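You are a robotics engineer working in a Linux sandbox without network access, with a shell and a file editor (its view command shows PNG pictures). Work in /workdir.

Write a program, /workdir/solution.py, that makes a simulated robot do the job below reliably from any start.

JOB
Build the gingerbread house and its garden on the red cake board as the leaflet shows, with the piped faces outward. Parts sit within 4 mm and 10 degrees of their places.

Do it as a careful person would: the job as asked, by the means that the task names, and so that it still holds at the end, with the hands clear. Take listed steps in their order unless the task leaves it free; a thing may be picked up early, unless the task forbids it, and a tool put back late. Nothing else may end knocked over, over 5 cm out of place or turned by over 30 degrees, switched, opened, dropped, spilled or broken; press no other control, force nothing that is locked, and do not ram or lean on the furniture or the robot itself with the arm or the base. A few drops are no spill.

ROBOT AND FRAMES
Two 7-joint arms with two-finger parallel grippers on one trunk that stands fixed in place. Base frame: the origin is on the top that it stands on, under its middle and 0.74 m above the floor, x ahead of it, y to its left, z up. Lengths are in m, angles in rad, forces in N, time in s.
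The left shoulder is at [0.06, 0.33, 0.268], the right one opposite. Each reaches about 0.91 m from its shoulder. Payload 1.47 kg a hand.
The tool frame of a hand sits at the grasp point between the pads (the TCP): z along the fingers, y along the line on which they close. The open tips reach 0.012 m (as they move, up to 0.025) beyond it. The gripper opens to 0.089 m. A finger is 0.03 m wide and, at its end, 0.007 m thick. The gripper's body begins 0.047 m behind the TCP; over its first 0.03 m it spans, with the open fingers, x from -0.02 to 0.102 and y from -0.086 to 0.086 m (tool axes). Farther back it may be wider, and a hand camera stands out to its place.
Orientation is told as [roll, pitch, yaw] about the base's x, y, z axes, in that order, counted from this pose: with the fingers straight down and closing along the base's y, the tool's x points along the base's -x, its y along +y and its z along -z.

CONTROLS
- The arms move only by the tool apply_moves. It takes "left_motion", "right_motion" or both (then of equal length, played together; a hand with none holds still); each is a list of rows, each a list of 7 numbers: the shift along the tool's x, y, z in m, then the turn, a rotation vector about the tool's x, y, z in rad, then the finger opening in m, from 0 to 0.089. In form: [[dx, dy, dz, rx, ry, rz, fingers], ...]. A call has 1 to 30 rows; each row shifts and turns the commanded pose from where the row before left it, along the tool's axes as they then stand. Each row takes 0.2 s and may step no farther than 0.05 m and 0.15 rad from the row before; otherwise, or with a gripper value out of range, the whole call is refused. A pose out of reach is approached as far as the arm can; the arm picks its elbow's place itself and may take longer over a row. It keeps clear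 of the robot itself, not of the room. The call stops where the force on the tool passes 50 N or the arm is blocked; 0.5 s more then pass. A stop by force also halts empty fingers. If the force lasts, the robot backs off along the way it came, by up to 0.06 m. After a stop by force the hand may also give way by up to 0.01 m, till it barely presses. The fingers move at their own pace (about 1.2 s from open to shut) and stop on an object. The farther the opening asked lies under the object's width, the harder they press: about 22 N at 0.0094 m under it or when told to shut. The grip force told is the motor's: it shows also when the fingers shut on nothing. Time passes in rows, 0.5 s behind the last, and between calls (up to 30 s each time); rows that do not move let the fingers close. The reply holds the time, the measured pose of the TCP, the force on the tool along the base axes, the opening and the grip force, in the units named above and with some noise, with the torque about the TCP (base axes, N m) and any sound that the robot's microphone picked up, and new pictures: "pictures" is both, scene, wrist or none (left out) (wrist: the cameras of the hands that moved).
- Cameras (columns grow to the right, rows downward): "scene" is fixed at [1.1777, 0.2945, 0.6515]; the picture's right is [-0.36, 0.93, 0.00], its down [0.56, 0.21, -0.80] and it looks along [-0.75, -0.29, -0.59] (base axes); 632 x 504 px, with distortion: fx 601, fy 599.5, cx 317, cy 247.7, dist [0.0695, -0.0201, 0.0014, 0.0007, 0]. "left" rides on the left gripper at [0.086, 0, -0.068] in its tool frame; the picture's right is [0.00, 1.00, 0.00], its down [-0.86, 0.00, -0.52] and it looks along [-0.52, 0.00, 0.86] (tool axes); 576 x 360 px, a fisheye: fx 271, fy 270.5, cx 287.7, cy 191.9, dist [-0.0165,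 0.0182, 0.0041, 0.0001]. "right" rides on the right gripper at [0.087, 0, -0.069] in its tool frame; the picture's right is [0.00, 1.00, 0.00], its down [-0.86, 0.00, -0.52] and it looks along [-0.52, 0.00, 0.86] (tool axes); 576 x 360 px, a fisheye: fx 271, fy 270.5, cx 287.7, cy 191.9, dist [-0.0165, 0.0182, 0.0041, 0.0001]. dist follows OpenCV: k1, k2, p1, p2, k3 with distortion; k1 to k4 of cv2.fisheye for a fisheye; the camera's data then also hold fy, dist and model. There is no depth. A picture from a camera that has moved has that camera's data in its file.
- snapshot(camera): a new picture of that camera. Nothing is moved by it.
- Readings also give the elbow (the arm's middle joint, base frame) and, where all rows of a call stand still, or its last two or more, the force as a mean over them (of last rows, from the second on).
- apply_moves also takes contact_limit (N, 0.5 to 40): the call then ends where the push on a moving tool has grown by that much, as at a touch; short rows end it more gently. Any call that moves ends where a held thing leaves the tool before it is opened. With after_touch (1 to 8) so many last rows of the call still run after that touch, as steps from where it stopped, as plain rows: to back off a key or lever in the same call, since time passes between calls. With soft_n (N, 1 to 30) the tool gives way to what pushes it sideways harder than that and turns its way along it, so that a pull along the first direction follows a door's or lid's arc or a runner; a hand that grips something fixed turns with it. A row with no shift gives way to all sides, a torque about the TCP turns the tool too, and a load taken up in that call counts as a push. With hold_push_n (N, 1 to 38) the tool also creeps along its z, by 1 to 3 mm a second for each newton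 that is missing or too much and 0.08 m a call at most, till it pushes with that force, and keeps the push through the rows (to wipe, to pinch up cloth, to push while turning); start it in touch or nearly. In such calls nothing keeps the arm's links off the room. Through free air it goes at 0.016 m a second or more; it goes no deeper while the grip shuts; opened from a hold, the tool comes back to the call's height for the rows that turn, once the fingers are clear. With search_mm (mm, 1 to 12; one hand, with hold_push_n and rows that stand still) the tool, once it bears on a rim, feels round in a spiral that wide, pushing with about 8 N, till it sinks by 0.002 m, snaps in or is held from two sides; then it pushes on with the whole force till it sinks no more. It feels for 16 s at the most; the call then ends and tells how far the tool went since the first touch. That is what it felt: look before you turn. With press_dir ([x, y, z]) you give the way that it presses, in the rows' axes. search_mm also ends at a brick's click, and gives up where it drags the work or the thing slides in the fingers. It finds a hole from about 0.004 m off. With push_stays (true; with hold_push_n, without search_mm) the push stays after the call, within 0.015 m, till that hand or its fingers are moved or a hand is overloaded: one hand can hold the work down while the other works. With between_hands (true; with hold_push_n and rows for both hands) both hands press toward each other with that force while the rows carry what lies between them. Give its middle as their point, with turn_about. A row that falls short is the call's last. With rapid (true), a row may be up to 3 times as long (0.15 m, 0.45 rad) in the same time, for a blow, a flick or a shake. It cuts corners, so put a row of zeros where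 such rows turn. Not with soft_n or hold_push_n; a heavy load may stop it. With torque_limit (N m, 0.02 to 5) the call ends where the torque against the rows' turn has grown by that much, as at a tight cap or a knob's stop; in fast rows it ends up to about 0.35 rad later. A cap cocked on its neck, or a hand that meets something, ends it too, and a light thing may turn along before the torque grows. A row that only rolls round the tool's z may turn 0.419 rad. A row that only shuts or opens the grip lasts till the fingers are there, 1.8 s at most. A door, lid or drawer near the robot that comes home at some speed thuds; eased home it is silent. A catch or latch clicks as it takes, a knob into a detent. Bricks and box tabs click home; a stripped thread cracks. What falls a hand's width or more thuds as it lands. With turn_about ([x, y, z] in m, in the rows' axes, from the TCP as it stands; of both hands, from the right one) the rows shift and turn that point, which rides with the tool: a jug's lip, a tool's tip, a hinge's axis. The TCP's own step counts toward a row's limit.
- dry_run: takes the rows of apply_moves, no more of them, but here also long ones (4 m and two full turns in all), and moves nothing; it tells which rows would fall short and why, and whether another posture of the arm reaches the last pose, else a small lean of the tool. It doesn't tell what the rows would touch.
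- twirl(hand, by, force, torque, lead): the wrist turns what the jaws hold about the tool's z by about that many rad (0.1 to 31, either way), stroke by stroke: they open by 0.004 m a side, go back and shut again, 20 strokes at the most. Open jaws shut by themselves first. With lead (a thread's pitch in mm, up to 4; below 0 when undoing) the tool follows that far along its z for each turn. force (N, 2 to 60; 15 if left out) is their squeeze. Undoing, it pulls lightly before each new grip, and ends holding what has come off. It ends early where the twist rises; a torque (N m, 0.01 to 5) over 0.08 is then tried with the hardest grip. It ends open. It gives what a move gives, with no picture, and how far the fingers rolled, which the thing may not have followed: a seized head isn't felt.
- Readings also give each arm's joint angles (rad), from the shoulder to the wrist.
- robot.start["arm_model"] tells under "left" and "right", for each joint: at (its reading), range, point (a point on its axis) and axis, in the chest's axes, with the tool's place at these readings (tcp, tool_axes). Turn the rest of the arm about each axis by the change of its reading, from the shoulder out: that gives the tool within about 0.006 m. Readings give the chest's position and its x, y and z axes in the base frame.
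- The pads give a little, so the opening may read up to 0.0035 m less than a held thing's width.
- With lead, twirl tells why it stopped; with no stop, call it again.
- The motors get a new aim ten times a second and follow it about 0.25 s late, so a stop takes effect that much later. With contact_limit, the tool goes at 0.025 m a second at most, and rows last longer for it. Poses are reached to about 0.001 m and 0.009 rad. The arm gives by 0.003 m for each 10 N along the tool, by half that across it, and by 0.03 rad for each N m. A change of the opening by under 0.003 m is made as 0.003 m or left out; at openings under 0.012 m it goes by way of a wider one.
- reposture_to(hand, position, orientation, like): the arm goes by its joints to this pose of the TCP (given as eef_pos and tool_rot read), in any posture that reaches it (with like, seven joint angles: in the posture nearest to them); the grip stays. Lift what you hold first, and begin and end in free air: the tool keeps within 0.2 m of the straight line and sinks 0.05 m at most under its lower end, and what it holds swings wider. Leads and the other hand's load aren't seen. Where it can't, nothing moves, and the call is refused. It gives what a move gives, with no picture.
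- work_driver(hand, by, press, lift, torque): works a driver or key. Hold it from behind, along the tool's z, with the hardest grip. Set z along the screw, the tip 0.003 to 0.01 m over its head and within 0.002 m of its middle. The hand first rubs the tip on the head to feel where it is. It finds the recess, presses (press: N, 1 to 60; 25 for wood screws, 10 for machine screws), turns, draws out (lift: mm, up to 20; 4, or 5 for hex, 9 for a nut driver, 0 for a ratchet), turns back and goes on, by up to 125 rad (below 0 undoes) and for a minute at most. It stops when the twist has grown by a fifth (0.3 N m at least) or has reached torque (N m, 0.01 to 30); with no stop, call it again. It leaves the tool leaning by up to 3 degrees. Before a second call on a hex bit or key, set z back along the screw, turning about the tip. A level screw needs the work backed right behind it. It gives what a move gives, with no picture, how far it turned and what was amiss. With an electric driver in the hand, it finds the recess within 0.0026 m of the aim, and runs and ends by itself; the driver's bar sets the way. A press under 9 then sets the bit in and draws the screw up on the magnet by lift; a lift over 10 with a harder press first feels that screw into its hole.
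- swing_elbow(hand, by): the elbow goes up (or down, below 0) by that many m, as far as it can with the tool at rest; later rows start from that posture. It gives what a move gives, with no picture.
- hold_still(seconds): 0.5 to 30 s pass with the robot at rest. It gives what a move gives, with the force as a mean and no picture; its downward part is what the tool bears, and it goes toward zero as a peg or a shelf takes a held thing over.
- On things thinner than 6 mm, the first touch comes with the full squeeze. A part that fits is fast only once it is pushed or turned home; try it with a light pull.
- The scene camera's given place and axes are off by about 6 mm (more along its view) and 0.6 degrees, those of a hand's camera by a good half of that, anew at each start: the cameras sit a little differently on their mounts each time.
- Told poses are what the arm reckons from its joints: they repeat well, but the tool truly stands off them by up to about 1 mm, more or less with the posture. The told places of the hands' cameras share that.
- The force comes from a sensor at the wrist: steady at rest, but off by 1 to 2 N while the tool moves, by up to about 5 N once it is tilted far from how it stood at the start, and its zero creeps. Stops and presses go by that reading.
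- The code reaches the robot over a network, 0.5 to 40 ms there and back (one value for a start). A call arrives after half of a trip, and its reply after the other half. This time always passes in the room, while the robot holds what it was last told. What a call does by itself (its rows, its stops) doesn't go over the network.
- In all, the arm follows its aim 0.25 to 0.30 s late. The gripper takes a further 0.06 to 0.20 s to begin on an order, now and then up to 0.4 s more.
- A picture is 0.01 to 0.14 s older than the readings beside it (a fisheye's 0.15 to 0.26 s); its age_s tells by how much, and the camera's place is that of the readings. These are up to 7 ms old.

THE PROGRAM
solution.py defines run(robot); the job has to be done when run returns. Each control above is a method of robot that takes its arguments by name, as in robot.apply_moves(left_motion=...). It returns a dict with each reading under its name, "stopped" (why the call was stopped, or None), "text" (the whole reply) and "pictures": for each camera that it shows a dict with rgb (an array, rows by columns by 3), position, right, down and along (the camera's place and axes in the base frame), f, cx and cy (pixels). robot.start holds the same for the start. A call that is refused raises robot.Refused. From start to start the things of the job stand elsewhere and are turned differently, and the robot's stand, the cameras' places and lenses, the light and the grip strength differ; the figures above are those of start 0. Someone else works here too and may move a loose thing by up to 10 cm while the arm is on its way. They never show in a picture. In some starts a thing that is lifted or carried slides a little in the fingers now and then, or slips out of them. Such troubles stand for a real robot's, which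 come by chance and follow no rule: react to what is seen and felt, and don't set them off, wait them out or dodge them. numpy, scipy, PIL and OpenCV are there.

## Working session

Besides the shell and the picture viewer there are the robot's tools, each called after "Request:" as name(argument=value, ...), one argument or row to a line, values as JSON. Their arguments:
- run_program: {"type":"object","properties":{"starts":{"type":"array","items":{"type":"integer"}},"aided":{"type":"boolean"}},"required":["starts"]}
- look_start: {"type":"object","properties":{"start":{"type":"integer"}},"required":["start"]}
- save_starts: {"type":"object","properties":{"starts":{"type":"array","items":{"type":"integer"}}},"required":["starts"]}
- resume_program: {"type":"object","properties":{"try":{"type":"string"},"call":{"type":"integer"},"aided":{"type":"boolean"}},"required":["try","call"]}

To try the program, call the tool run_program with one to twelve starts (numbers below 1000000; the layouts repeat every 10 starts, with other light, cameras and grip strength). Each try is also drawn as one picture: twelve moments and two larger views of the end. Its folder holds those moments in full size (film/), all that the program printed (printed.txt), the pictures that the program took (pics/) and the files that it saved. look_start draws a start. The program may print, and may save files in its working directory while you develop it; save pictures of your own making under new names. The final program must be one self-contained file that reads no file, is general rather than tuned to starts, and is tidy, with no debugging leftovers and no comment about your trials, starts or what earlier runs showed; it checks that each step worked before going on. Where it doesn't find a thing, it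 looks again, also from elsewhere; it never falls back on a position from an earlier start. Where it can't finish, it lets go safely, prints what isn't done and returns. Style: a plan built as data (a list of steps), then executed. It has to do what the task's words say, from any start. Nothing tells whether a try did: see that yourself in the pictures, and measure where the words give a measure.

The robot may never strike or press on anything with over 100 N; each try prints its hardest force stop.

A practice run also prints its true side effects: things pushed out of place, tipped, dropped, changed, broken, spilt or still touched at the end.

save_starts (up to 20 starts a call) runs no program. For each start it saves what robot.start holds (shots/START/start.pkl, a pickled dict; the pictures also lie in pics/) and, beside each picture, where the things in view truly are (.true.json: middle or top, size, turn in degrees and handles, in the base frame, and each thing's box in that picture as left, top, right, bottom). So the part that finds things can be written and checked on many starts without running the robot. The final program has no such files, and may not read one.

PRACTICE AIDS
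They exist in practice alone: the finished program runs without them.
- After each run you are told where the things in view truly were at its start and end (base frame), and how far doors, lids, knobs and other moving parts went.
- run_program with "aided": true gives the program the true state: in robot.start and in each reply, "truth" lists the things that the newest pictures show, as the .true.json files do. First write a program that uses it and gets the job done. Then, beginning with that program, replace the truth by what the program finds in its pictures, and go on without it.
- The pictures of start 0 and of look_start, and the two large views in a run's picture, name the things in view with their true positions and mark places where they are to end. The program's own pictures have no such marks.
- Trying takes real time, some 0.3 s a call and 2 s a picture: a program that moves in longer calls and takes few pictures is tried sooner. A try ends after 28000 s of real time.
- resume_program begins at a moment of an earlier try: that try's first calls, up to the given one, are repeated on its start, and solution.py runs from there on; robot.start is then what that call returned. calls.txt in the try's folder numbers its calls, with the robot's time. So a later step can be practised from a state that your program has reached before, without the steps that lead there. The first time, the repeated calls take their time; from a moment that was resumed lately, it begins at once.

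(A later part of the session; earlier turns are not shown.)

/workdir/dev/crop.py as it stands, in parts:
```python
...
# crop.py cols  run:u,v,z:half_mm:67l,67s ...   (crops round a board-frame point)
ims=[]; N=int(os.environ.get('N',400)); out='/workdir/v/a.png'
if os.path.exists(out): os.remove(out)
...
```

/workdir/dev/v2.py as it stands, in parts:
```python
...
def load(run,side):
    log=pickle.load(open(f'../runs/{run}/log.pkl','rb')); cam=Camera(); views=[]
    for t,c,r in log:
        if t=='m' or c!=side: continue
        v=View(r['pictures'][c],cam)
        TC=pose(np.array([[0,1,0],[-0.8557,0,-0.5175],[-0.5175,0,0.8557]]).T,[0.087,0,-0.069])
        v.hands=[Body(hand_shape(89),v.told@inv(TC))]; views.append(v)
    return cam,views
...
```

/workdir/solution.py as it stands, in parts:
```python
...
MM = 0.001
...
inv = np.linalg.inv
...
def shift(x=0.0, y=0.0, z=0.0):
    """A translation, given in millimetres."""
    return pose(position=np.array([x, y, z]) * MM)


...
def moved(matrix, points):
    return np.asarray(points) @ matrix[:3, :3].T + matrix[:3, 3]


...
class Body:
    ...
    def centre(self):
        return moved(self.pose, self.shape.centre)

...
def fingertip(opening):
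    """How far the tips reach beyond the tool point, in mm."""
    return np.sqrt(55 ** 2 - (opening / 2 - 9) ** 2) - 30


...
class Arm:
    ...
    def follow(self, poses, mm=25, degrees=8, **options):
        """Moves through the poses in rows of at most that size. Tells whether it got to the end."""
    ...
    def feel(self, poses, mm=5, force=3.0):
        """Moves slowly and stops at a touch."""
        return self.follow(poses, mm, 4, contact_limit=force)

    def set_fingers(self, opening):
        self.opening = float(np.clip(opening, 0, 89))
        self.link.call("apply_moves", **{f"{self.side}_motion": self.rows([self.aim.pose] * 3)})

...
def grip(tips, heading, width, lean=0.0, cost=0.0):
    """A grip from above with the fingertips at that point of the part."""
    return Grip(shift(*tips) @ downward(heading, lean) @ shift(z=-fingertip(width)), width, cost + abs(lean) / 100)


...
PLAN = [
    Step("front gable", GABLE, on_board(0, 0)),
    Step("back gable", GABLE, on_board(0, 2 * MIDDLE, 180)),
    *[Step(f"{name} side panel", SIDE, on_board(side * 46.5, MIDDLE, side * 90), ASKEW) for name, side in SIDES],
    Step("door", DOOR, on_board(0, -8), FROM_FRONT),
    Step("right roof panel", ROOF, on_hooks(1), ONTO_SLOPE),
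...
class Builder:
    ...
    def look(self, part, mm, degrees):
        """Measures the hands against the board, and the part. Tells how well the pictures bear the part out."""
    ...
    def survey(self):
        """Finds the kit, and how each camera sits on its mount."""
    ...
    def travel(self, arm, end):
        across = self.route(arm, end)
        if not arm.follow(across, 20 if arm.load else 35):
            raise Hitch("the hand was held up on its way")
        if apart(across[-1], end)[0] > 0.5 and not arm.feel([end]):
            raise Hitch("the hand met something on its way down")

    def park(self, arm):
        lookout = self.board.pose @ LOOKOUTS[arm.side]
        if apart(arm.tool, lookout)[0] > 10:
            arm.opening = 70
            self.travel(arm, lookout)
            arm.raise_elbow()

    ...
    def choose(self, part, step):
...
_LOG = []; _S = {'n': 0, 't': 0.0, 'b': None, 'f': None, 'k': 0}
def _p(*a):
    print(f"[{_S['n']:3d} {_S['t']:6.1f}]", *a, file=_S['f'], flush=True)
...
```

```bash
cd /workdir && for s in 0 5; do echo == $s; ./lg 010_start$s "STEP left forked" HITCH | head -60; done; echo == 3; ./lg 010_start3 "SURVEY" HITCH; echo == 7;  ./lg 010_start7 "SURVEY" HITCH; ls runs/010_start7 runs/010_start7/film
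```

```text
== 0
[154 349.1] STEP left forked tree
[155 349.1] move right [ 0. 0. 56.7 180. 0. 0. ] [0. 0. 0. 0. 0. 0.]
[156 353.9] r 18 [-305.3 -24.7 127.4] F [-0.2 -0.2 0.4] w 23.2 0.0 
[157 355.1] r 3 c3 [-304.9 -25.7 115.2] F [-0.1 -0.3 0.4] w 23.2 0.1 
[158 355.9] fit 0.2 s [-0.4 -0.1 -0.2] [-0.1 0.2 0.1] [0.1 0.3 0.1] [-0.2 1.1 -0. 0.4 0. -0.8] | white:0.82/411,0.00/0,0.95/603 forke:0.00/0,0.94/96,0.87/76
[159 358.9] r 11 c3 [-305.1 -24.4 66.1] F [-0.4 -0.3 0.3] w 23.2 0.0 
[160 360.7] r 3 [-305.1 -24.5 65.9] F [-0.4 -0.4 0.2] w 8.0 21.7 {'heard': 'crash'}
[161 361.9] r 3 [-305.8 -24.4 79.8] F [ 0.1 -0.4 -0.6] w 7.6 21.8 
[162 365.2] r 13 [-99.7 42.8 103.8] F [ 0.1 -0.4 -0.6] w 7.6 22.1 
[163 366.4] r 3 c3 [-100.1 42.2 92.5] F [-0.2 -0.4 -0.5] w 7.6 21.8 
[164 367.2] fit 0.3 s [-0.4 -0.2 -0.2] [-0.6 -0.1 0.4] [0.1 0.3 0.1] [ 0.3 -0.6 -0.5 -0.3 1.1 -0.5] | white:0.82/412,0.64/78,0.95/599 forke:0.00/0,0.44/45,0.42/26
[164 367.2] HITCH in put the part is not in the fingers as it was
== 5
[153 337.3] STEP left forked tree
[154 337.3] move left [ 0. 0. 56.7 180. 0. 0. ] [0. 0. 0. 0. 0. 0.]
[155 342.4] l 19 [-304.7 -26.5 162.7] F [-0.4 0.3 0.2] w 22.8 0.0 
[156 345.0] l 10 c3 [-304.5 -26.2 114.3] F [-0.4 0.3 0.5] w 22.8 0.1 
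[157 345.7] fit 0.2 s [-0.5 0.2 0.1] [-0.2 0.1 -0.5] [0.1 0.2 0.1] [-0.4 0.5 -0. -0. 0. -0.8] | white:0.00/0,0.97/416,0.92/611 forke:0.89/94,0.96/85,0.80/76
[158 348.6] l 11 c3 [-305.1 -25.7 66.5] F [-0.4 0.2 0.5] w 22.8 0.0 
[159 350.4] l 3 [-305. -25.4 66.2] F [-0.4 0.4 0.2] w 8.4 27.6 {'heard': 'crash'}
[160 351.5] l 3 [-305. -25.7 80.5] F [-0.4 0.3 -0.4] w 8.4 27.9 
[161 354.7] l 13 [-99.9 42.8 104. ] F [-0.2 0.3 -0.7] w 8.4 28.0 
[162 355.8] l 3 c3 [-100.1 42.1 93. ] F [-0.4 0.3 -0.6] w 8.4 28.2 
[163 356.6] fit 0.2 s [-1. -0.1 0.2] [-0.2 -0.1 -0.3] [0.1 0.2 0.1] [ 0.2 -0.1 -0.5 -0.1 -3.9 0. ] | white:0.79/57,0.98/398,0.93/605 forke:0.39/51,0.72/46,0.39/28
[164 358.5] l 6 c5 [-98. 41.5 77.6] F [-0. 0.7 -0.2] w 8.4 27.8 
[165 359.9] l 3 [-98. 41.6 77.6] F [-0.1 0.6 0.4] w 12.4 0.0 
[166 362.0] l 8 [-94.9 41.9 125.6] F [-0.3 0.4 0. ] w 12.4 0.1 
[167 365.4] l 14 [290.6 48.9 172.8] F [-0.5 0.1 -0.4] w 69.6 0.0 
[168 366.1] l 1 c3 [291.3 49.1 170.5] F [-0.4 0.2 0.2] w 69.6 0.1 
[169 367.3] repos l 0 [291. 49. 170.8] F [-0.5 0.1 -0. ] w 69.6 0.2 
[170 368.0] fit 0.2 s [-1.1 0.2 -0.5] [-0.2 -0.1 -0.3] [0.1 0.2 0.1] [-0.1 -1.2 -2.7 -0.2 -0.6 -0. ] | white:0.83/424,0.96/404,0.93/605 forke:0.00/0,0.11/37,0.02/41
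[170 368.0] PLACED left forked tree [ 0.3 -1.3 -2.7 -0.1 -0.6 -0.1]
[170 368.0] STEP right forked tree
[171 368.0] move left [ 0. 0. 56.7 180. 0. 0. ] [0. 0. 0. 0. 0. 0.]
[172 369.9] l 4 [305.3 -26.1 114.9] F [-0.5 -0.1 -0.3] w 22.3 0.1 
[173 370.6] fit 0.2 s [-0.5 0.4 -0.2] [-0.1 -0.1 -0.3] [0.2 0.2 0.1] [ 0. 0.4 -0. -0.6 0. 0.7] | white:0.98/44,0.96/404,0.93/605 forke:0.80/94,0.00/0,0.81/75
[174 373.5] l 11 c3 [306. -25. 67.] F [-0.2 0.2 0.3] w 22.3 0.2 
[175 375.2] l 3 [306. -25. 66.9] F [-0.2 0.1 0.2] w 9.2 27.7 {'heard': 'crash'}
[175 375.2] HITCH in pick the fingers did not close on the part
== 3
[ 28 70.8] SURVEY [420.2 31.9 0. -0. -0. 44.4] [array([ 2.9, -5.9, 0.5, -0.2, 0.3, -0.2]), array([-1.1, -0.1, -3.5, 0.2, 0.5, -0.1]), array([-0.3, 2.2, 0.8, -0.3, 0.6, -0.3])]
[ 28 70.8] STEP front gable
[ 29 70.8] move right [ 0. 0. 90.7 180. 0. 0. ] [0. 0. 0. 0. 0. 0.]
[ 30 83.0] r 18 [-237.2 105.1 144.3] F [-0.2 -0.2 0.2] w 23.2 0.1 
[ 31 83.7] fit 0.2 s [-0.6 -0.2 -0.6] [ 0.1 -0.4 0.1] [ 0.3 0.2 -0.1] [ 0.5 -0.2 0.1 -0.4 -0.1 0.1] | white:0.90/590,0.48/54,0.91/854 gable:0.00/0,0.95/165,0.81/157
[ 32 86.5] r 10 c3 [-234.2 105.8 100.4] F [-0.1 -0.2 -0. ] w 23.2 0.0 
[ 33 88.3] r 3 [-234.4 105.7 100. ] F [0.1 0.2 0. ] w 5.6 26.6 
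[ 34 89.5] r 3 [-234.3 105.3 113.8] F [-0.4 -0.2 -0.3] w 5.6 26.3 
[ 35 93.7] r 17 [ 0.9 -1. 184.8] F [-0.5 -0.4 0. ] w 5.6 26.6 
[ 36 96.7] r 12 c3 [ 0.6 -0.5 127.5] F [-0.2 0.1 -0.3] w 5.6 26.3 
[ 37 97.4] fit 0.3 s [-0.6 -0.5 -0.7] [ 0.2 -0.2 -0. ] [ 0.2 0.2 -0. ] [-1. -0. -0.8 0.3 0.7 -0.4] | white:0.89/558,0.82/740,0.97/703 gable:0.65/62,0.54/89,0.84/129
[ 38 99.5] r 6 c5 [ 0.9 -0.5 118. ] F [-0.7 -0. 0.1] w 5.1 26.8 TOUCH row 6 
[ 39 100.5] r 2 [ 0.3 0. 127.8] F [-0.6 0.1 -0.8] w 5.1 27.1 
[ 40 101.2] fit 0.3 s [-0.6 -0.4 -0.7] [ 0.4 -0. 0.2] [ 0.2 0.2 -0. ] [-0.5 -0.2 -0. 0. 0.1 0.1] | white:0.89/559,0.80/749,0.97/704 gable:0.69/62,0.78/78,0.80/132
[ 41 103.5] r 6 c8 [ 0.6 0.3 117.4] F [-0.8 0.3 0.4] w 5.1 26.3 TOUCH row 6 
[ 42 104.7] r 3 [ 0.7 0.5 128.4] F [-0.1 0.3 0.1] w 5.1 27.0 
[ 43 105.4] fit 0.3 s [-0.6 -0.4 -0.6] [0.1 0. 0.2] [ 0.2 0.2 -0. ] [ 1. -0.3 -0.3 0. 0.3 0. ] | white:0.89/560,0.82/742,0.96/707 gable:0.61/62,0.61/80,0.79/133
[ 44 107.7] r 6 c8 [ 0.3 0.2 117.9] F [-0.6 -0.2 0.7] w 5.1 26.5 TOUCH row 6 
[ 45 108.8] r 3 [ 0. 0.3 127.8] F [-0.1 -0.3 -0.1] w 5.1 26.5 
[ 46 109.6] fit 0.4 s [-0.6 -0.4 -0.7] [ 0.1 -0. 0.2] [ 0.2 0.2 -0. ] [-0.6 -0. 0. -0.2 -0.3 -0.3] | white:0.89/559,0.82/741,0.96/705 gable:0.63/62,0.65/72,0.81/133
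[ 47 111.8] r 6 c12 [ 0.4 0. 117.3] F [-5.4 0.2 7.8] w 5.1 26.5 
[ 48 112.9] r 3 [ 0.5 -0. 126.2] F [-0.2 0.1 -0.5] w 5.1 25.9 
[ 48 112.9] HITCH in put the part does not go in
== 7
[ 27 69.9] SURVEY [391.6 23.4 -0. -0. -0. 43.1] [array([-3.5, -1.2, -0.4, 0.3, 0.6, -0. ]), array([ 0.7, 4.2, 1.1, -0. , 0.2, -0.3]), array([ 0.9, 0.2, 7.6, 0.4, -0.4, -0.2])]
[ 27 69.9] STEP front gable
[ 28 69.9] move right [ 0. 0. 90.7 180. 0. 0. ] [0. 0. 0. 0. 0. 0.]
[ 29 80.7] r 18 [-235.2 105.6 141.8] F [0.5 0.4 0.2] w 22.4 0.1 {'the right upper arm leant on something, up to 21 N': ''}
[ 30 81.5] fit 0.3 s [-0.7 -0. -0.2] [ 0.2 -0. -0.3] [ 0.1 0.1 -0. ] [-0.1 -0. 0.1 0.3 -0.1 -0.1] | white:0.90/630,0.57/44,0.93/813 gable:0.00/0,0.94/166,0.88/155
[ 31 84.5] r 10 c3 [-235.4 104.4 101.1] F [-0. 0. -0.3] w 22.4 0.1 {'the right upper arm leant on something, up to 9 N': ''}
[ 32 86.3] r 3 [-235.3 104.1 101. ] F [-0.1 -0. -0.4] w 6.0 27.2 
[ 33 87.5] r 3 [-235.5 104.1 114.9] F [-0.1 0.1 -0.6] w 6.0 27.1 
[ 34 89.7] r 17 [-238.3 105. 141.8] F [-0.2 0.3 -0.7] w 6.0 26.9 stopped in row 4 (right hand): the arm was blocked (upper arm on something outside); the commanded pose is now the measured one {'the right upper arm leant on someth
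[ 34 89.7] HITCH in put the hand was held up on its way
runs/010_start7:
calls.txt
film
film.png
log.pkl
log.txt
pics
printed.txt
solution.py

runs/010_start7/film:
00_0s.png
01_8s.png
02_21s.png
03_29s.png
04_40s.png
05_45s.png
06_64s.png
07_69s.png
08_70s.png
09_76s.png
10_87s.png
11_90s.png
```

View /workdir/runs/010_start7/film.png

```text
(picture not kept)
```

```bash
cd /workdir && sed -n '/SURVEY/,$p' runs/010_start7/log.txt | cut -c1-260; cat runs/010_start7/printed.txt | cut -c1-1500 | head -40; sed -n '/SURVEY/,$p' runs/010_start3/log.txt | cut -c1-200 | head -12
```

```text
[ 27   69.9] SURVEY [391.6  23.4  -0.   -0.   -0.   43.1] [array([-3.5, -1.2, -0.4,  0.3,  0.6, -0. ]), array([ 0.7,  4.2,  1.1, -0. ,  0.2, -0.3]), array([ 0.9,  0.2,  7.6,  0.4, -0.4, -0.2])]
[ 27   69.9] STEP front gable
[ 28   69.9]   move right [  0.    0.   90.7 180.    0.    0. ] [0. 0. 0. 0. 0. 0.]
[ 29   80.7]       apply r 18  [-235.2  105.6  141.8] q [ 0.6 -0.7  0.7  2.8  0.5  1.   0.1] F [0.5 0.4 0.2] w 22.4 0.1  {'the right upper arm leant on something, up to 21 N': ''}
[ 30   81.5]    fit 0.3 s [-0.7 -0.  -0.2] [ 0.2 -0.  -0.3] [ 0.1  0.1 -0. ] [-0.1 -0.   0.1  0.3 -0.1 -0.1] | white:0.90/630,0.57/44,0.93/813 gable:0.00/0,0.94/166,0.88/155
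[ 31   84.5]       apply r 10 c3 [-235.4  104.4  101.1] q [ 0.6 -0.6  0.7  2.8  0.5  0.8  0.1] F [-0.   0.  -0.3] w 22.4 0.1  {'the right upper arm leant on something, up to 9 N': ''}
[ 32   86.3]       apply r 3  [-235.3  104.1  101. ] q [ 0.6 -0.5  0.7  2.8  0.5  0.8  0.1] F [-0.1 -0.  -0.4] w 6.0 27.2  
[ 33   87.5]       apply r 3  [-235.5  104.1  114.9] q [ 0.6 -0.6  0.7  2.8  0.5  0.9  0.1] F [-0.1  0.1 -0.6] w 6.0 27.1  
[ 34   89.7]       apply r 17  [-238.3  105.   141.8] q [ 0.7 -0.6  0.6  2.8  0.4  1.   0.2] F [-0.2  0.3 -0.7] w 6.0 26.9 stopped in row 4 (right hand): the arm was blocked (upper arm on something outside); the commanded pose is now the measured one {'the rig
[ 34   89.7] HITCH in put the hand was held up on its way
[ 34   89.7] Traceback (most recent call last):
  File "solution.py", line 1073, in run
    try: _run(robot)
         ~~~~^^^^^^^
  File "solution.py", line 1006, in run
    builder.carry_out(step)
    ~~~~~~~~~~~~~~~~~^^^^^^
  File "solution.py", line 1047, in g
    try: r = f(self, *a, **k)
             ~^^^^^^^^^^^^^^^
  File "solution.py", line 996, in carry_out
    self.put(step, move)
    ~~~~~~~~^^^^^^^^^^^^
  File "solution.py", line 1047, in g
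    try: r = f(self, *a, **k)
             ~^^^^^^^^^^^^^^^
  File "solution.py", line 973, in put
    self.travel(arm, tools()[0])
    ~~~~~~~~~~~^^^^^^^^^^^^^^^^^
  File "solution.py", line 906, in travel
    raise Hitch("the hand was held up on its way")
<run_path>.Hitch: the hand was held up on its way

HITCH 34 put the hand was held up on its way
^^^^^^^^^^^^^^^^
  File "solution.py", line 906, in travel
    raise Hitch("the hand was held up on its way")
<run_path>.Hitch: the hand was held up on its way

real 86 cpu 10
[ 28   70.8] SURVEY [420.2  31.9   0.   -0.   -0.   44.4] [array([ 2.9, -5.9,  0.5, -0.2,  0.3, -0.2]), array([-1.1, -0.1, -3.5,  0.2,  0.5, -0.1]), array([-0.3,  2.2,  0.8, -0.3,  0.6, -0.3])]
[ 28   70.8] STEP front gable
[ 29   70.8]   move right [  0.    0.   90.7 180.    0.    0. ] [0. 0. 0. 0. 0. 0.]
[ 30   83.0]       apply r 18  [-237.2  105.1  144.3] q [ 0.8 -0.5  0.3  2.8  0.2  0.9  0.2] F [-0.2 -0.2  0.2] w 23.2 0.1  
[ 31   83.7]    fit 0.2 s [-0.6 -0.2 -0.6] [ 0.1 -0.4  0.1] [ 0.3  0.2 -0.1] [ 0.5 -0.2  0.1 -0.4 -0.1  0.1] | white:0.90/590,0.48/54,0.91/854 gable:0.00/0,0.95/165,0.81/157
[ 32   86.5]       apply r 10 c3 [-234.2  105.8  100.4] q [ 0.8 -0.4  0.4  2.8  0.2  0.7  0.2] F [-0.1 -0.2 -0. ] w 23.2 0.0  
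[ 33   88.3]       apply r 3  [-234.4  105.7  100. ] q [ 0.8 -0.4  0.4  2.8  0.2  0.7  0.2] F [0.1 0.2 0. ] w 5.6 26.6  
[ 34   89.5]       apply r 3  [-234.3  105.3  113.8] q [ 0.8 -0.4  0.4  2.8  0.2  0.8  0.2] F [-0.4 -0.2 -0.3] w 5.6 26.3  
[ 35   93.7]       apply r 17  [  0.9  -1.  184.8] q [ 0.6  0.2  0.2  1.9 -0.   1.   0. ] F [-0.5 -0.4  0. ] w 5.6 26.6  
[ 36   96.7]       apply r 12 c3 [  0.6  -0.5 127.5] q [ 0.6  0.3  0.2  2.  -0.1  0.9  0. ] F [-0.2  0.1 -0.3] w 5.6 26.3  
[ 37   97.4]    fit 0.3 s [-0.6 -0.5 -0.7] [ 0.2 -0.2 -0. ] [ 0.2  0.2 -0. ] [-1.  -0.  -0.8  0.3  0.7 -0.4] | white:0.89/558,0.82/740,0.97/703 gable:0.65/62,0.54/89,0.84/129
[ 38   99.5]       apply r 6 c5 [  0.9  -0.5 118. ] q [ 0.6  0.3  0.2  2.  -0.1  0.8  0.1] F [-0.7 -0.   0.1] w 5.1 26.8 TOUCH row 6  
```

```bash
cd /workdir && cat > /tmp/a.py <<'E'
import pickle, numpy as np, json, glob
s, log = pickle.load(open('runs/010_start7/log.pkl','rb'))
for i,(c,a,r) in enumerate(log):
    if isinstance(r,dict) and 'right_elbow' in r and i>20: print(i+1,c,r['right_elbow'],r['right_joint angles'])
print(log[28][2]['text'][:1500])
names={}
for f in glob.glob('shots/*/pics/*.true.json'):
    d=json.load(open(f))
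    L=d if isinstance(d,list) else d.get('things',d)
    for t in L:
        names.setdefault(t['name'],set()).add(f.split('/')[1])
for n,v in names.items(): print(n, len(v), sorted(v)[:6])
print(s['arm_model']['right'])
E
python /tmp/a.py
```

```text
22 apply_moves [0.244, -0.492, 0.4372] [-0.927, 1.016, 1.901, 2.541, -0.997, 1.288, -1.738]
23 apply_moves [0.2441, -0.491, 0.4381] [-0.923, 1.012, 1.899, 2.538, -0.995, 1.288, -1.737]
24 apply_moves [0.0589, -0.4689, 0.5308] [-1.88, 0.576, 2.218, 2.615, -0.55, 0.977, 1.269]
25 apply_moves [0.042, -0.4369, 0.545] [-2.098, 0.471, 2.304, 2.585, -0.429, 0.932, 1.974]
26 reposture_to [0.0089, -0.2729, 0.5561] [-0.433, -0.384, 0.611, 2.59, 0.288, 0.897, 1.401]
27 apply_moves [0.0099, -0.2727, 0.556] [-0.436, -0.382, 0.613, 2.59, 0.288, 0.897, 1.403]
29 apply_moves [-0.0779, -0.388, 0.5251] [0.614, -0.66, 0.656, 2.777, 0.466, 0.972, 0.133]
30 apply_moves [-0.0792, -0.3901, 0.5239] [0.618, -0.665, 0.653, 2.779, 0.468, 0.974, 0.129]
31 apply_moves [-0.058, -0.37, 0.538] [0.611, -0.552, 0.716, 2.847, 0.504, 0.789, 0.124]
32 apply_moves [-0.0559, -0.3699, 0.5391] [0.609, -0.546, 0.709, 2.843, 0.506, 0.792, 0.117]
33 apply_moves [-0.065, -0.3779, 0.5341] [0.618, -0.593, 0.682, 2.826, 0.496, 0.857, 0.117]
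34 apply_moves [-0.0661, -0.396, 0.5301] [0.688, -0.639, 0.572, 2.787, 0.428, 0.965, 0.15]
time_s: 80.7
left_eef_pos: [0.579, 0.2617, 0.1704]
left_tool_rot: [-0.002, 0.0, -2.312]
left_contact_force: [-0.3, -0.2, -0.3]
left_wrist_torque: [0.02, -0.05, 0.0]
left_width: 0.07
left_grip_force: 0.1
left_joint angles: [0.08, 0.234, 0.056, 1.918, -0.017, 0.991, 0.972]
left_elbow: [0.178, 0.318, 0.5409]
right_eef_pos: [0.1477, -0.06, 0.1418]
right_tool_rot: [0.005, -0.002, -2.391]
right_contact_force: [0.1, 0.6, 0.2]
right_wrist_torque: [-0.06, 0.0, -0.01]
right_width: 0.0224
right_grip_force: 0.1
right_joint angles: [0.614, -0.66, 0.656, 2.777, 0.466, 0.972, 0.133]
right_elbow: [-0.0779, -0.388, 0.5251]
right joints allow a turn about the tool's z of: [3.491, -4.538]
the right upper arm leant on something, up to 21 N
chest position: [0.0002, -0.0, 0.2681]
chest axes: [[1.0, 0.0, -0.0001], [0.0, 1.0, -0.0001], [0.0001, 0.0001, 1.0]]
red cake board 20 ['0', '1', '10', '11', '12', '13']
gingerbread gable 20 ['0', '1', '10', '11', '12', '13']
gingerbread roof panel 20 ['0', '1', '10', '11', '12', '13']
gingerbread side panel 20 ['0', '1', '10', '11', '12', '13']
chocolate door 20 ['0', '1', '10', '11', '12', '13']
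forked tree biscuit 20 ['0', '1', '10', '11', '12', '13']
pointed tree biscuit 20 ['0', '1', '10', '11', '12', '13']
gingerbread fence 20 ['0', '1', '10', '11', '12', '13']
wafer roll 20 ['0', '1', '10', '11', '12', '13']
yellow fruit drop 20 ['0', '1', '10', '11', '12', '13']
{'at': [1.82439, -0.6257, -1.5694, 1.94482, -0.66061, 1.27025, -2.65988], 'range': [[-3.05433, 3.05433], [-2.02458, 2.05949], [-3.05433, 3.05433], [-0.05236, 3.15905], [-3.05433, 3.05433], [-1.65806, 3.10669], [-3.05433, 3.05433]], 'point': [[0.06, -0.33, 0.0], [0.06, -0.33, 0.0], [0.1031, -0.4961, 0.2375], [0.1539, -0.4829, 0.2376], [0.482, -0.3654, 0.1949], [0.482, -0.3654, 0.1949], [0.5495, -0.3302, 0.0979]], 'axis': [[0.0, 0.0, 1.0], [-0.968, -0.2509, 0.0], [0.147, -0.5669, 0.8106], [-0.2047, 0.7843, 0.5857], [0.8471, 0.4417, -0.2954], [-0.4626, 0.8866, -0.0007], [0.0009, -0.0003, -1.0]], 'slides': [False, False, False, False, False, False, False], 'tcp': [0.5496, -0.3303, -0.0519], 'tool_axes': [[-1.0, 0.0009, -0.0009], [0.0009, 1.0, -0.0003], [0.0009, -0.0003, -1.0]]}
```

```bash
cd /workdir && cat > dev/exp1.py <<'E'

def _run(robot):
    b = Builder(robot); b.survey()
    done = []
    for name in ('right forked tree', 'right pointed tree', 'right fence', 'front right drop', 'wafer roll on the ridge', 'right side panel', 'door', 'right roof panel', 'back gable'):
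        step = next(s for s in PLAN if s.name == name)
        part = max((p for p in b.parts if p.shape is step.shape), key=lambda p: p.centre[1])
        _p('TEST', name)
        try:
            move = b.choose(part, step); arm = move.arm
            depth = fingertip(move.grip.width) - moved(inv(move.pick), part.shape.corners)[:, 2].min() / MM
            above = move.pick @ shift(z=-depth - 14)
            arm.opening = move.grip.width + 16
            b.travel(arm, part.pose @ above)
            _p('agree', b.look(part, (3, 2, 0.2), (1, 0.2, 2)))
            arm.feel([part.pose @ above, part.pose @ move.pick])
            for sq in (1, 2, 3, 4, 5, 6, 6.5, 7):
                arm.set_fingers(move.grip.width - sq)
                if 'heard' in _LOG[-1][2]: break
                arm.set_fingers(move.grip.width + 8)
            arm.set_fingers(move.grip.width + 12)
            arm.follow([part.pose @ above], 6)
            if arm.side == 'right' or name.endswith('drop'): b.park(arm)
        except Hitch as e:
            _p('HITCH', e)
E
cat src/*.py dev/exp1.py > solution.py; python - <<'E'
import cv2, numpy as np
ims=[cv2.imread(f'/workdir/shots/{k}/pics/000_scene.png') for k in range(10)]
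print(ims[0].shape)
ims=[cv2.resize(i[:330],None,fx=.72,fy=.72,interpolation=cv2.INTER_AREA) for i in ims]
ims=[(255*(i/255.)**0.7).astype(np.uint8) for i in ims]
for k,i in enumerate(ims): cv2.putText(i,str(k),(5,20),0,.7,(0,255,255),2)
ims+= [ims[0]*0]*2
cv2.imwrite('/workdir/v/a.png',np.vstack([np.hstack(ims[r*3:r*3+3]) for r in range(4)]))
E
```

```text
(504, 632, 3)
```

Request:
run_program(
  starts=[0,5,2],
  aided=true,
)

```text
start 0: the program ran to its end; ended at 404 s after 228 calls; force stops 0; side effects: wg tree1 broken; picture: runs/011_start0/film.png
truly, at the start (base frame, m): red cake board middle [0.458, 0.094, 0.02], turned 45.0 degrees; gingerbread gable middle [0.217, 0.004, 0.058], turned 45.0 degrees; gingerbread gable middle [0.552, 0.334, 0.058], turned 45.0 degrees; gingerbread roof panel middle [0.262, -0.042, 0.043], turned 45.0 degrees; gingerbread roof panel middle [0.597, 0.288, 0.043], turned 45.0 degrees; gingerbread side panel middle [0.329, -0.067, 0.036], turned 45.0 degrees; gingerbread side panel middle [0.621, 0.22, 0.036], turned 45.0 degrees; chocolate door middle [0.187, -0.116, 0.033], turned 45.0 degrees; forked tree biscuit middle [0.258, -0.137, 0.043], turned 45.0 degrees; pointed tree biscuit middle [0.311, -0.177, 0.052], turned 45.0 degrees; gingerbread fence middle [0.378, -0.11, 0.026], turned 45.0 degrees; forked tree biscuit middle [0.693, 0.29, 0.043], turned 45.0 degrees; pointed tree biscuit middle [0.731, 0.237, 0.052], turned 45.0 degrees; gingerbread fence middle [0.663, 0.17, 0.026], turned 45.0 degrees; wafer roll middle [0.573, -0.023, 0.019], turned -45.0 degrees; yellow fruit drop middle [0.431, -0.149, 0.021], turned 45.0 degrees
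truly, at the end (base frame, m): red cake board middle [0.458, 0.094, 0.02], turned 45.0 degrees; gingerbread gable middle [0.217, 0.004, 0.058], turned 45.0 degrees; gingerbread gable middle [0.551, 0.334, 0.058], turned 45.0 degrees; gingerbread roof panel middle [0.262, -0.042, 0.043], turned 45.0 degrees; gingerbread roof panel middle [0.597, 0.288, 0.043], turned 45.0 degrees; gingerbread side panel middle [0.329, -0.067, 0.036], turned 45.0 degrees; gingerbread side panel middle [0.621, 0.221, 0.036], turned 45.0 degrees; chocolate door middle [0.187, -0.116, 0.033], turned 45.0 degrees; forked tree biscuit middle [0.258, -0.137, 0.043], turned 45.0 degrees; pointed tree biscuit middle [0.311, -0.177, 0.052], turned 45.0 degrees; gingerbread fence middle [0.378, -0.11, 0.026], turned 45.0 degrees; forked tree biscuit middle [27.718, 44.195, -60.707], turned 45.0 degrees; pointed tree biscuit middle [0.731, 0.237, 0.052], turned 45.0 degrees; gingerbread fence middle [0.663, 0.171, 0.026], turned 45.0 degrees; wafer roll middle [0.574, -0.023, 0.019], turned 135.0 degrees; yellow fruit drop middle [0.431, -0.149, 0.021], turned 45.0 degrees
real 406 cpu 11

start 5: the program ran to its end; ended at 371 s after 211 calls; force stops 0; side effects: wg tree1 broken; wg cross1 broken; wg ridge broken; picture: runs/011_start5/film.png
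truly, at the start (base frame, m): red cake board middle [0.444, 0.07, 0.02], turned 43.0 degrees; gingerbread gable middle [0.201, -0.014, 0.058], turned 43.0 degrees; gingerbread gable middle [0.544, 0.307, 0.058], turned 43.0 degrees; gingerbread roof panel middle [0.245, -0.061, 0.043], turned 43.0 degrees; gingerbread roof panel middle [0.588, 0.26, 0.043], turned 43.0 degrees; gingerbread side panel middle [0.311, -0.088, 0.036], turned 43.0 degrees; gingerbread side panel middle [0.611, 0.192, 0.036], turned 43.0 degrees; chocolate door middle [0.168, -0.133, 0.033], turned 43.0 degrees; forked tree biscuit middle [0.238, -0.157, 0.043], turned 43.0 degrees; pointed tree biscuit middle [0.29, -0.197, 0.052], turned 43.0 degrees; gingerbread fence middle [0.359, -0.132, 0.026], turned 43.0 degrees; forked tree biscuit middle [0.684, 0.26, 0.043], turned 43.0 degrees; pointed tree biscuit middle [0.721, 0.206, 0.052], turned 43.0 degrees; gingerbread fence middle [0.651, 0.141, 0.026], turned 43.0 degrees; wafer roll middle [0.557, -0.05, 0.019], turned -47.0 degrees; yellow fruit drop middle [0.411, -0.173, 0.021], turned 43.0 degrees
truly, at the end (base frame, m): red cake board middle [0.444, 0.07, 0.02], turned 43.0 degrees; gingerbread gable middle [0.201, -0.014, 0.058], turned 43.0 degrees; gingerbread gable middle [0.544, 0.307, 0.058], turned 43.0 degrees; gingerbread roof panel middle [0.245, -0.061, 0.043], turned 43.0 degrees; gingerbread roof panel middle [0.588, 0.259, 0.043], turned 43.0 degrees; gingerbread side panel middle [0.311, -0.088, 0.036], turned 43.0 degrees; gingerbread side panel middle [0.611, 0.191, 0.036], turned 43.0 degrees; chocolate door middle [0.169, -0.133, 0.033], turned 43.0 degrees; forked tree biscuit middle [0.238, -0.157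, 0.043], turned 43.0 degrees; pointed tree biscuit middle [0.29, -0.197, 0.052], turned 43.0 degrees; gingerbread fence middle [0.359, -0.132, 0.026], turned 43.0 degrees; forked tree biscuit middle [27.718, 44.194, -60.707], turned 43.0 degrees; pointed tree biscuit middle [28.426, 44.901, -60.698], turned 43.0 degrees; gingerbread fence middle [0.651, 0.141, 0.026], turned 43.0 degrees; wafer roll middle [0.556, -0.05, 0.019], turned -47.0 degrees; yellow fruit drop middle [0.411, -0.173, 0.021], turned 43.0 degrees
real 372 cpu 12

start 2: the program ran to its end; ended at 364 s after 207 calls; force stops 0; side effects: wg tree1 broken; wg cross1 broken; picture: runs/011_start2/film.png
truly, at the start (base frame, m): red cake board middle [0.414, 0.028, 0.02], turned 47.0 degrees; gingerbread gable middle [0.177, -0.073, 0.058], turned 47.0 degrees; gingerbread gable middle [0.498, 0.271, 0.058], turned 47.0 degrees; gingerbread roof panel middle [0.225, -0.117, 0.043], turned 47.0 degrees; gingerbread roof panel middle [0.545, 0.227, 0.043], turned 47.0 degrees; gingerbread side panel middle [0.293, -0.139, 0.036], turned 47.0 degrees; gingerbread side panel middle [0.572, 0.161, 0.036], turned 47.0 degrees; chocolate door middle [0.154, -0.194, 0.033], turned 47.0 degrees; forked tree biscuit middle [0.225, -0.213, 0.043], turned 47.0 degrees; pointed tree biscuit middle [0.279, -0.25, 0.052], turned 47.0 degrees; gingerbread fence middle [0.344, -0.18, 0.026], turned 47.0 degrees; forked tree biscuit middle [0.64, 0.234, 0.043], turned 47.0 degrees; pointed tree biscuit middle [0.681, 0.182, 0.052], turned 47.0 degrees; gingerbread fence middle [0.617, 0.113, 0.026], turned 47.0 degrees; wafer roll middle [0.535, -0.085, 0.019], turned -43.0 degrees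; yellow fruit drop middle [0.398, -0.217, 0.021], turned 47.0 degrees
truly, at the end (base frame, m): red cake board middle [0.414, 0.028, 0.02], turned 47.0 degrees; gingerbread gable middle [0.177, -0.073, 0.058], turned 47.0 degrees; gingerbread gable middle [0.497, 0.271, 0.058], turned 47.0 degrees; gingerbread roof panel middle [0.225, -0.117, 0.043], turned 47.0 degrees; gingerbread roof panel middle [0.545, 0.227, 0.043], turned 48.0 degrees; gingerbread side panel middle [0.293, -0.139, 0.036], turned 47.0 degrees; gingerbread side panel middle [0.572, 0.161, 0.036], turned 47.0 degrees; chocolate door middle [0.153, -0.194, 0.033], turned 47.0 degrees; forked tree biscuit middle [0.225, -0.213, 0.043], turned 47.0 degrees; pointed tree biscuit middle [0.279, -0.25, 0.052], turned 47.0 degrees; gingerbread fence middle [0.344, -0.18, 0.026], turned 47.0 degrees; forked tree biscuit middle [27.718, 44.194, -60.707], turned 47.0 degrees; pointed tree biscuit middle [28.425, 44.902, -60.698], turned 48.0 degrees; gingerbread fence middle [0.616, 0.114, 0.026], turned 47.0 degrees; wafer roll middle [0.535, -0.085, 0.019], turned 137.0 degrees; yellow fruit drop middle [0.398, -0.217, 0.021], turned 47.0 degrees
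real 365 cpu 12
```

```bash
cd /workdir && cat > /tmp/a.py <<'E'
import pickle, numpy as np,re
for k in (0,5,2):
    s, log = pickle.load(open(f'runs/011_start{k}/log.pkl','rb'))
    marks={int(m[0]):m[1] for m in re.findall(r'\[\s*(\d+)\s+[\d.]+\] TEST (.*)',open(f'runs/011_start{k}/log.txt').read())}
    print('start',k,end='')
    for i,(c,a,r) in enumerate(log):
        if i in marks: print('\n ',marks[i][-12:].ljust(12),end=': ')
        for h in ('left','right'):
            if c=='apply_moves' and h+'_motion' in a and not a.get('pictures'):
                ask=a[h+'_motion'][-1][6]*1000
                if r[h+'_grip_force']>0.5 or ask<7 or 'heard' in r: print(f"{ask:.1f}>{r[h+'_width']*1000:.1f}/{r[h+'_grip_force']}{'!' if 'heard' in r else ''}",end=' ')
    print()
E
python /tmp/a.py; grep -h "HITCH\|leant" runs/011*/log.txt | cut -c1-250
```

```text
start 0
   forked tree: 6.0>7.1/2.4 5.0>6.9/19.1 4.0>6.9/18.9 3.0>6.9/8.3 2.0>6.9/10.3 1.0>8.0/21.9! 
  pointed tree: 6.0>6.9/18.6 5.0>7.1/4.1 4.0>6.9/7.0 3.0>6.9/7.0 2.0>6.9/11.6 1.0>6.9/21.9 0.5>6.9/21.9 0.0>6.9/22.0 
  right fence : 6.0>6.4/17.2 5.0>6.9/2.6 4.0>6.4/6.6 3.0>6.4/7.8 2.0>6.4/8.5 1.0>6.0/21.4 0.5>6.0/21.7 0.0>6.0/21.4 
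  t right drop: 18.0>18.9/1.5 17.0>19.1/4.4 16.0>19.1/5.5 15.0>19.1/7.1 14.0>18.9/10.2 13.5>18.9/10.6 13.0>18.9/11.0 
  on the ridge: 17.0>17.3/0.7 16.0>16.8/1.7 15.0>16.1/2.3 14.0>15.6/3.1 13.0>15.2/3.4 12.0>14.7/4.7 11.5>14.5/5.5 11.0>14.5/6.0 
  t side panel: 6.0>6.9/1.6 5.0>6.4/18.2 4.0>6.4/4.3 3.0>6.4/6.9 2.0>6.4/8.6 1.0>6.0/21.1 0.5>6.0/21.2 0.0>6.0/21.1 
  door        : 29.0>29.9/1.9 28.0>29.9/3.8 27.0>29.9/6.0 26.0>29.9/6.4 25.0>29.9/9.2 24.0>29.9/10.1 23.5>29.7/12.6 23.0>29.7/12.7 
  t roof panel: 6.0>6.9/1.5 5.0>6.4/17.8 4.0>6.9/5.3 3.0>6.9/6.8 2.0>6.4/20.1 1.0>6.4/22.0 0.5>6.4/21.0 0.0>6.4/21.5 
  back gable  : 6.0>6.9/1.6 5.0>6.4/18.2 4.0>6.9/5.1 3.0>6.4/8.0 2.0>6.4/8.2 1.0>6.0/21.7 0.5>6.0/20.9 0.0>6.0/20.9 
start 5
   forked tree: 6.0>7.2/3.3 5.0>6.7/24.4! 
  pointed tree: 6.0>7.2/22.2 5.0>7.2/6.5 4.0>6.7/9.7 3.0>6.7/24.4! 
  right fence : 6.0>6.7/2.2 5.0>6.0/22.8 4.0>6.0/26.5 3.0>5.6/27.1 2.0>5.6/27.0 1.0>5.6/27.1 0.5>5.6/26.8 0.0>5.6/27.1 
  t right drop: 19.0>19.2/0.7 18.0>19.2/3.3 17.0>19.2/5.1 16.0>19.2/8.0 15.0>19.2/13.2 14.0>19.2/16.1 13.5>19.2/16.7 13.0>19.2/16.5 
  on the ridge: 13.0>13.2/1.6 12.0>12.4/3.2 11.5>12.4/3.1 11.0>12.4/2.7 
  t side panel: 6.0>6.7/3.8 5.0>6.5/22.7 4.0>6.0/25.9 3.0>6.0/25.8 2.0>6.0/27.6 1.0>6.0/27.2 0.5>6.0/27.2 0.0>6.0/27.3 
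  door        : 29.0>30.0/2.0 28.0>30.0/5.0 27.0>29.5/7.6 26.0>29.5/13.2 25.0>29.5/15.9 24.0>29.5/16.7 23.5>29.5/21.1 23.0>29.5/24.2 
  t roof panel: 6.0>6.7/3.8 5.0>6.0/22.7 4.0>5.6/26.0 3.0>5.6/27.0 2.0>5.6/26.9 1.0>5.6/27.0 0.5>5.6/26.8 0.0>5.6/26.8 
  back gable  : 6.0>6.7/2.0 5.0>6.5/23.0 4.0>6.5/25.5 3.0>6.5/24.0 2.0>6.0/27.4 1.0>6.0/28.0 0.5>6.0/27.3 0.0>6.0/27.2 
start 2
   forked tree: 6.0>7.4/22.4! 
  pointed tree: 6.0>7.0/4.0 5.0>6.2/22.0! 
  right fence : 6.0>6.6/2.2 5.0>5.9/23.4 4.0>6.2/5.4 3.0>5.5/25.8 2.0>5.5/26.6 1.0>5.5/27.1 0.5>5.5/26.9 0.0>5.5/27.0 
  t right drop: 
  on the ridge: 16.0>21.5/1.1 15.0>16.0/3.1 14.0>14.8/2.4 13.0>14.4/3.7 12.0>14.0/4.7 11.5>13.7/7.2 11.0>13.7/7.4 
  t side panel: 6.0>6.6/3.8 5.0>5.9/22.4 4.0>5.9/5.2 3.0>5.1/26.7 2.0>5.1/26.9 1.0>5.1/26.4 0.5>5.1/26.8 0.0>5.1/27.4 
  door        : 29.0>30.0/1.9 28.0>30.0/5.1 27.0>30.0/8.1 26.0>30.0/10.8 25.0>29.6/15.7 24.0>29.6/16.2 23.5>29.6/17.0 23.0>29.6/21.4 
  t roof panel: 6.0>6.6/2.9 5.0>6.2/23.4 4.0>6.2/24.9 3.0>6.2/24.4 2.0>5.9/27.2 1.0>5.9/27.0 0.5>5.9/27.4 0.0>5.9/27.4 
  back gable  : 6.0>6.6/1.8 5.0>5.9/22.1 4.0>6.2/5.4 3.0>5.9/25.5 2.0>5.5/27.0 1.0>5.5/26.7 0.5>5.5/26.7 0.0>5.5/26.8 
[ 70  140.9]       apply l 25  [198.8 -90.3 118.6] q [-0.3  0.8  0.8  1.5 -0.6  1.2 -1.8] F [ 0.4  0.3 -0.3] w 23.2 0.0  {'the left upper arm leant on something, up to 6 N': ''}
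[ 71  143.1]       apply l 8 c3 [199.4 -90.5  82.3] q [-0.3  0.8  0.8  1.5 -0.6  1.1 -1.7] F [ 0.4 -0.3  0.1] w 23.2 0.0  {'the left upper arm leant on something, up to 4 N': ''}
[ 73  146.6]       apply l 9 c3 [199.2 -89.8  46.9] q [-0.3  0.9  0.7  1.5 -0.7  1.  -1.7] F [ 0.4 -0.4  0. ] w 23.2 0.1  {'the left upper arm leant on something, up to 7 N': ''}
[ 74  148.6]       apply l 3  [199.6 -90.2  47.3] q [-0.3  0.9  0.7  1.5 -0.7  1.  -1.7] F [ 0.6 -0.1  0.1] w 6.4 17.2  {'the left upper arm leant on something, up to 6 N': ''}
[ 75  150.0]       apply l 3  [199.6 -90.   46.4] q [-0.3  0.9  0.7  1.5 -0.7  1.  -1.7] F [ 0.4  0.  -0.1] w 14.7 0.1  {'the left upper arm leant on something, up to 6 N': ''}
[ 76  152.1]       apply l 3  [199.4 -90.3  47.4] q [-0.3  0.9  0.7  1.5 -0.7  1.  -1.7] F [ 0.3 -0.6 -0.1] w 6.9 2.6  {'the left upper arm leant on something, up to 5 N': ''}
[ 77  153.7]       apply l 3  [199.5 -90.2  47.4] q [-0.3  0.9  0.7  1.5 -0.7  1.  -1.7] F [ 0.1  0.  -0.3] w 14.5 0.0  {'the left upper arm leant on something, up to 4 N': ''}
[ 78  155.3]       apply l 3  [199.4 -90.3  47.4] q [-0.3  0.9  0.7  1.5 -0.7  1.  -1.7] F [ 0.2 -0.1 -0.3] w 6.4 6.6  {'the left upper arm leant on something, up to 4 N': ''}
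[ 79  156.7]       apply l 3  [199.4 -90.3  47.4] q [-0.3  0.9  0.7  1.5 -0.7  1.  -1.7] F [ 0.2 -0.1 -0.3] w 15.2 0.1  {'the left upper arm leant on something, up to 4 N': ''}
[ 80  158.2]       apply l 3  [199.5 -90.2  47.4] q [-0.3  0.9  0.7  1.5 -0.7  1.  -1.7] F [ 0.2 -0.1 -0.2] w 6.4 7.8  {'the left upper arm leant on something, up to 4 N': ''}
[ 91  175.2]       apply l 6  [199.4 -89.7  82.8] q [-0.3  0.8  0.8  1.5 -0.6  1.1 -1.8] F [ 0.1 -0.2 -0.2] w 18.9 0.1  {'the left upper arm leant on something, up to 5 N': ''}
[ 53  114.1]       apply l 25  [200.4 -89.9 118.4] q [-0.3  0.8  0.8  1.5 -0.6  1.1 -1.8] F [-0.2  0.6  0.1] w 22.8 0.0  {'the left upper arm leant on something, up to 5 N': ''}
[ 54  116.2]       apply l 8 c3 [199.4 -90.3  82.1] q [-0.2  0.8  0.8  1.5 -0.6  1.1 -1.7] F [-0.   0.1  0.1] w 22.8 0.1  {'the left upper arm leant on something, up to 4 N': ''}
[ 56  119.6]       apply l 9 c3 [200.8 -89.2  46.2] q [-0.2  0.9  0.7  1.5 -0.7  1.  -1.7] F [-0.5  0.3 -0.1] w 22.8 0.1  {'the left upper arm leant on something, up to 6 N': ''}
[ 57  121.1]       apply l 3  [200.5 -89.5  46.4] q [-0.2  0.9  0.7  1.5 -0.7  1.  -1.7] F [-0.4  0.3 -0.1] w 6.7 2.2  {'the left upper arm leant on something, up to 9 N': ''}
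```

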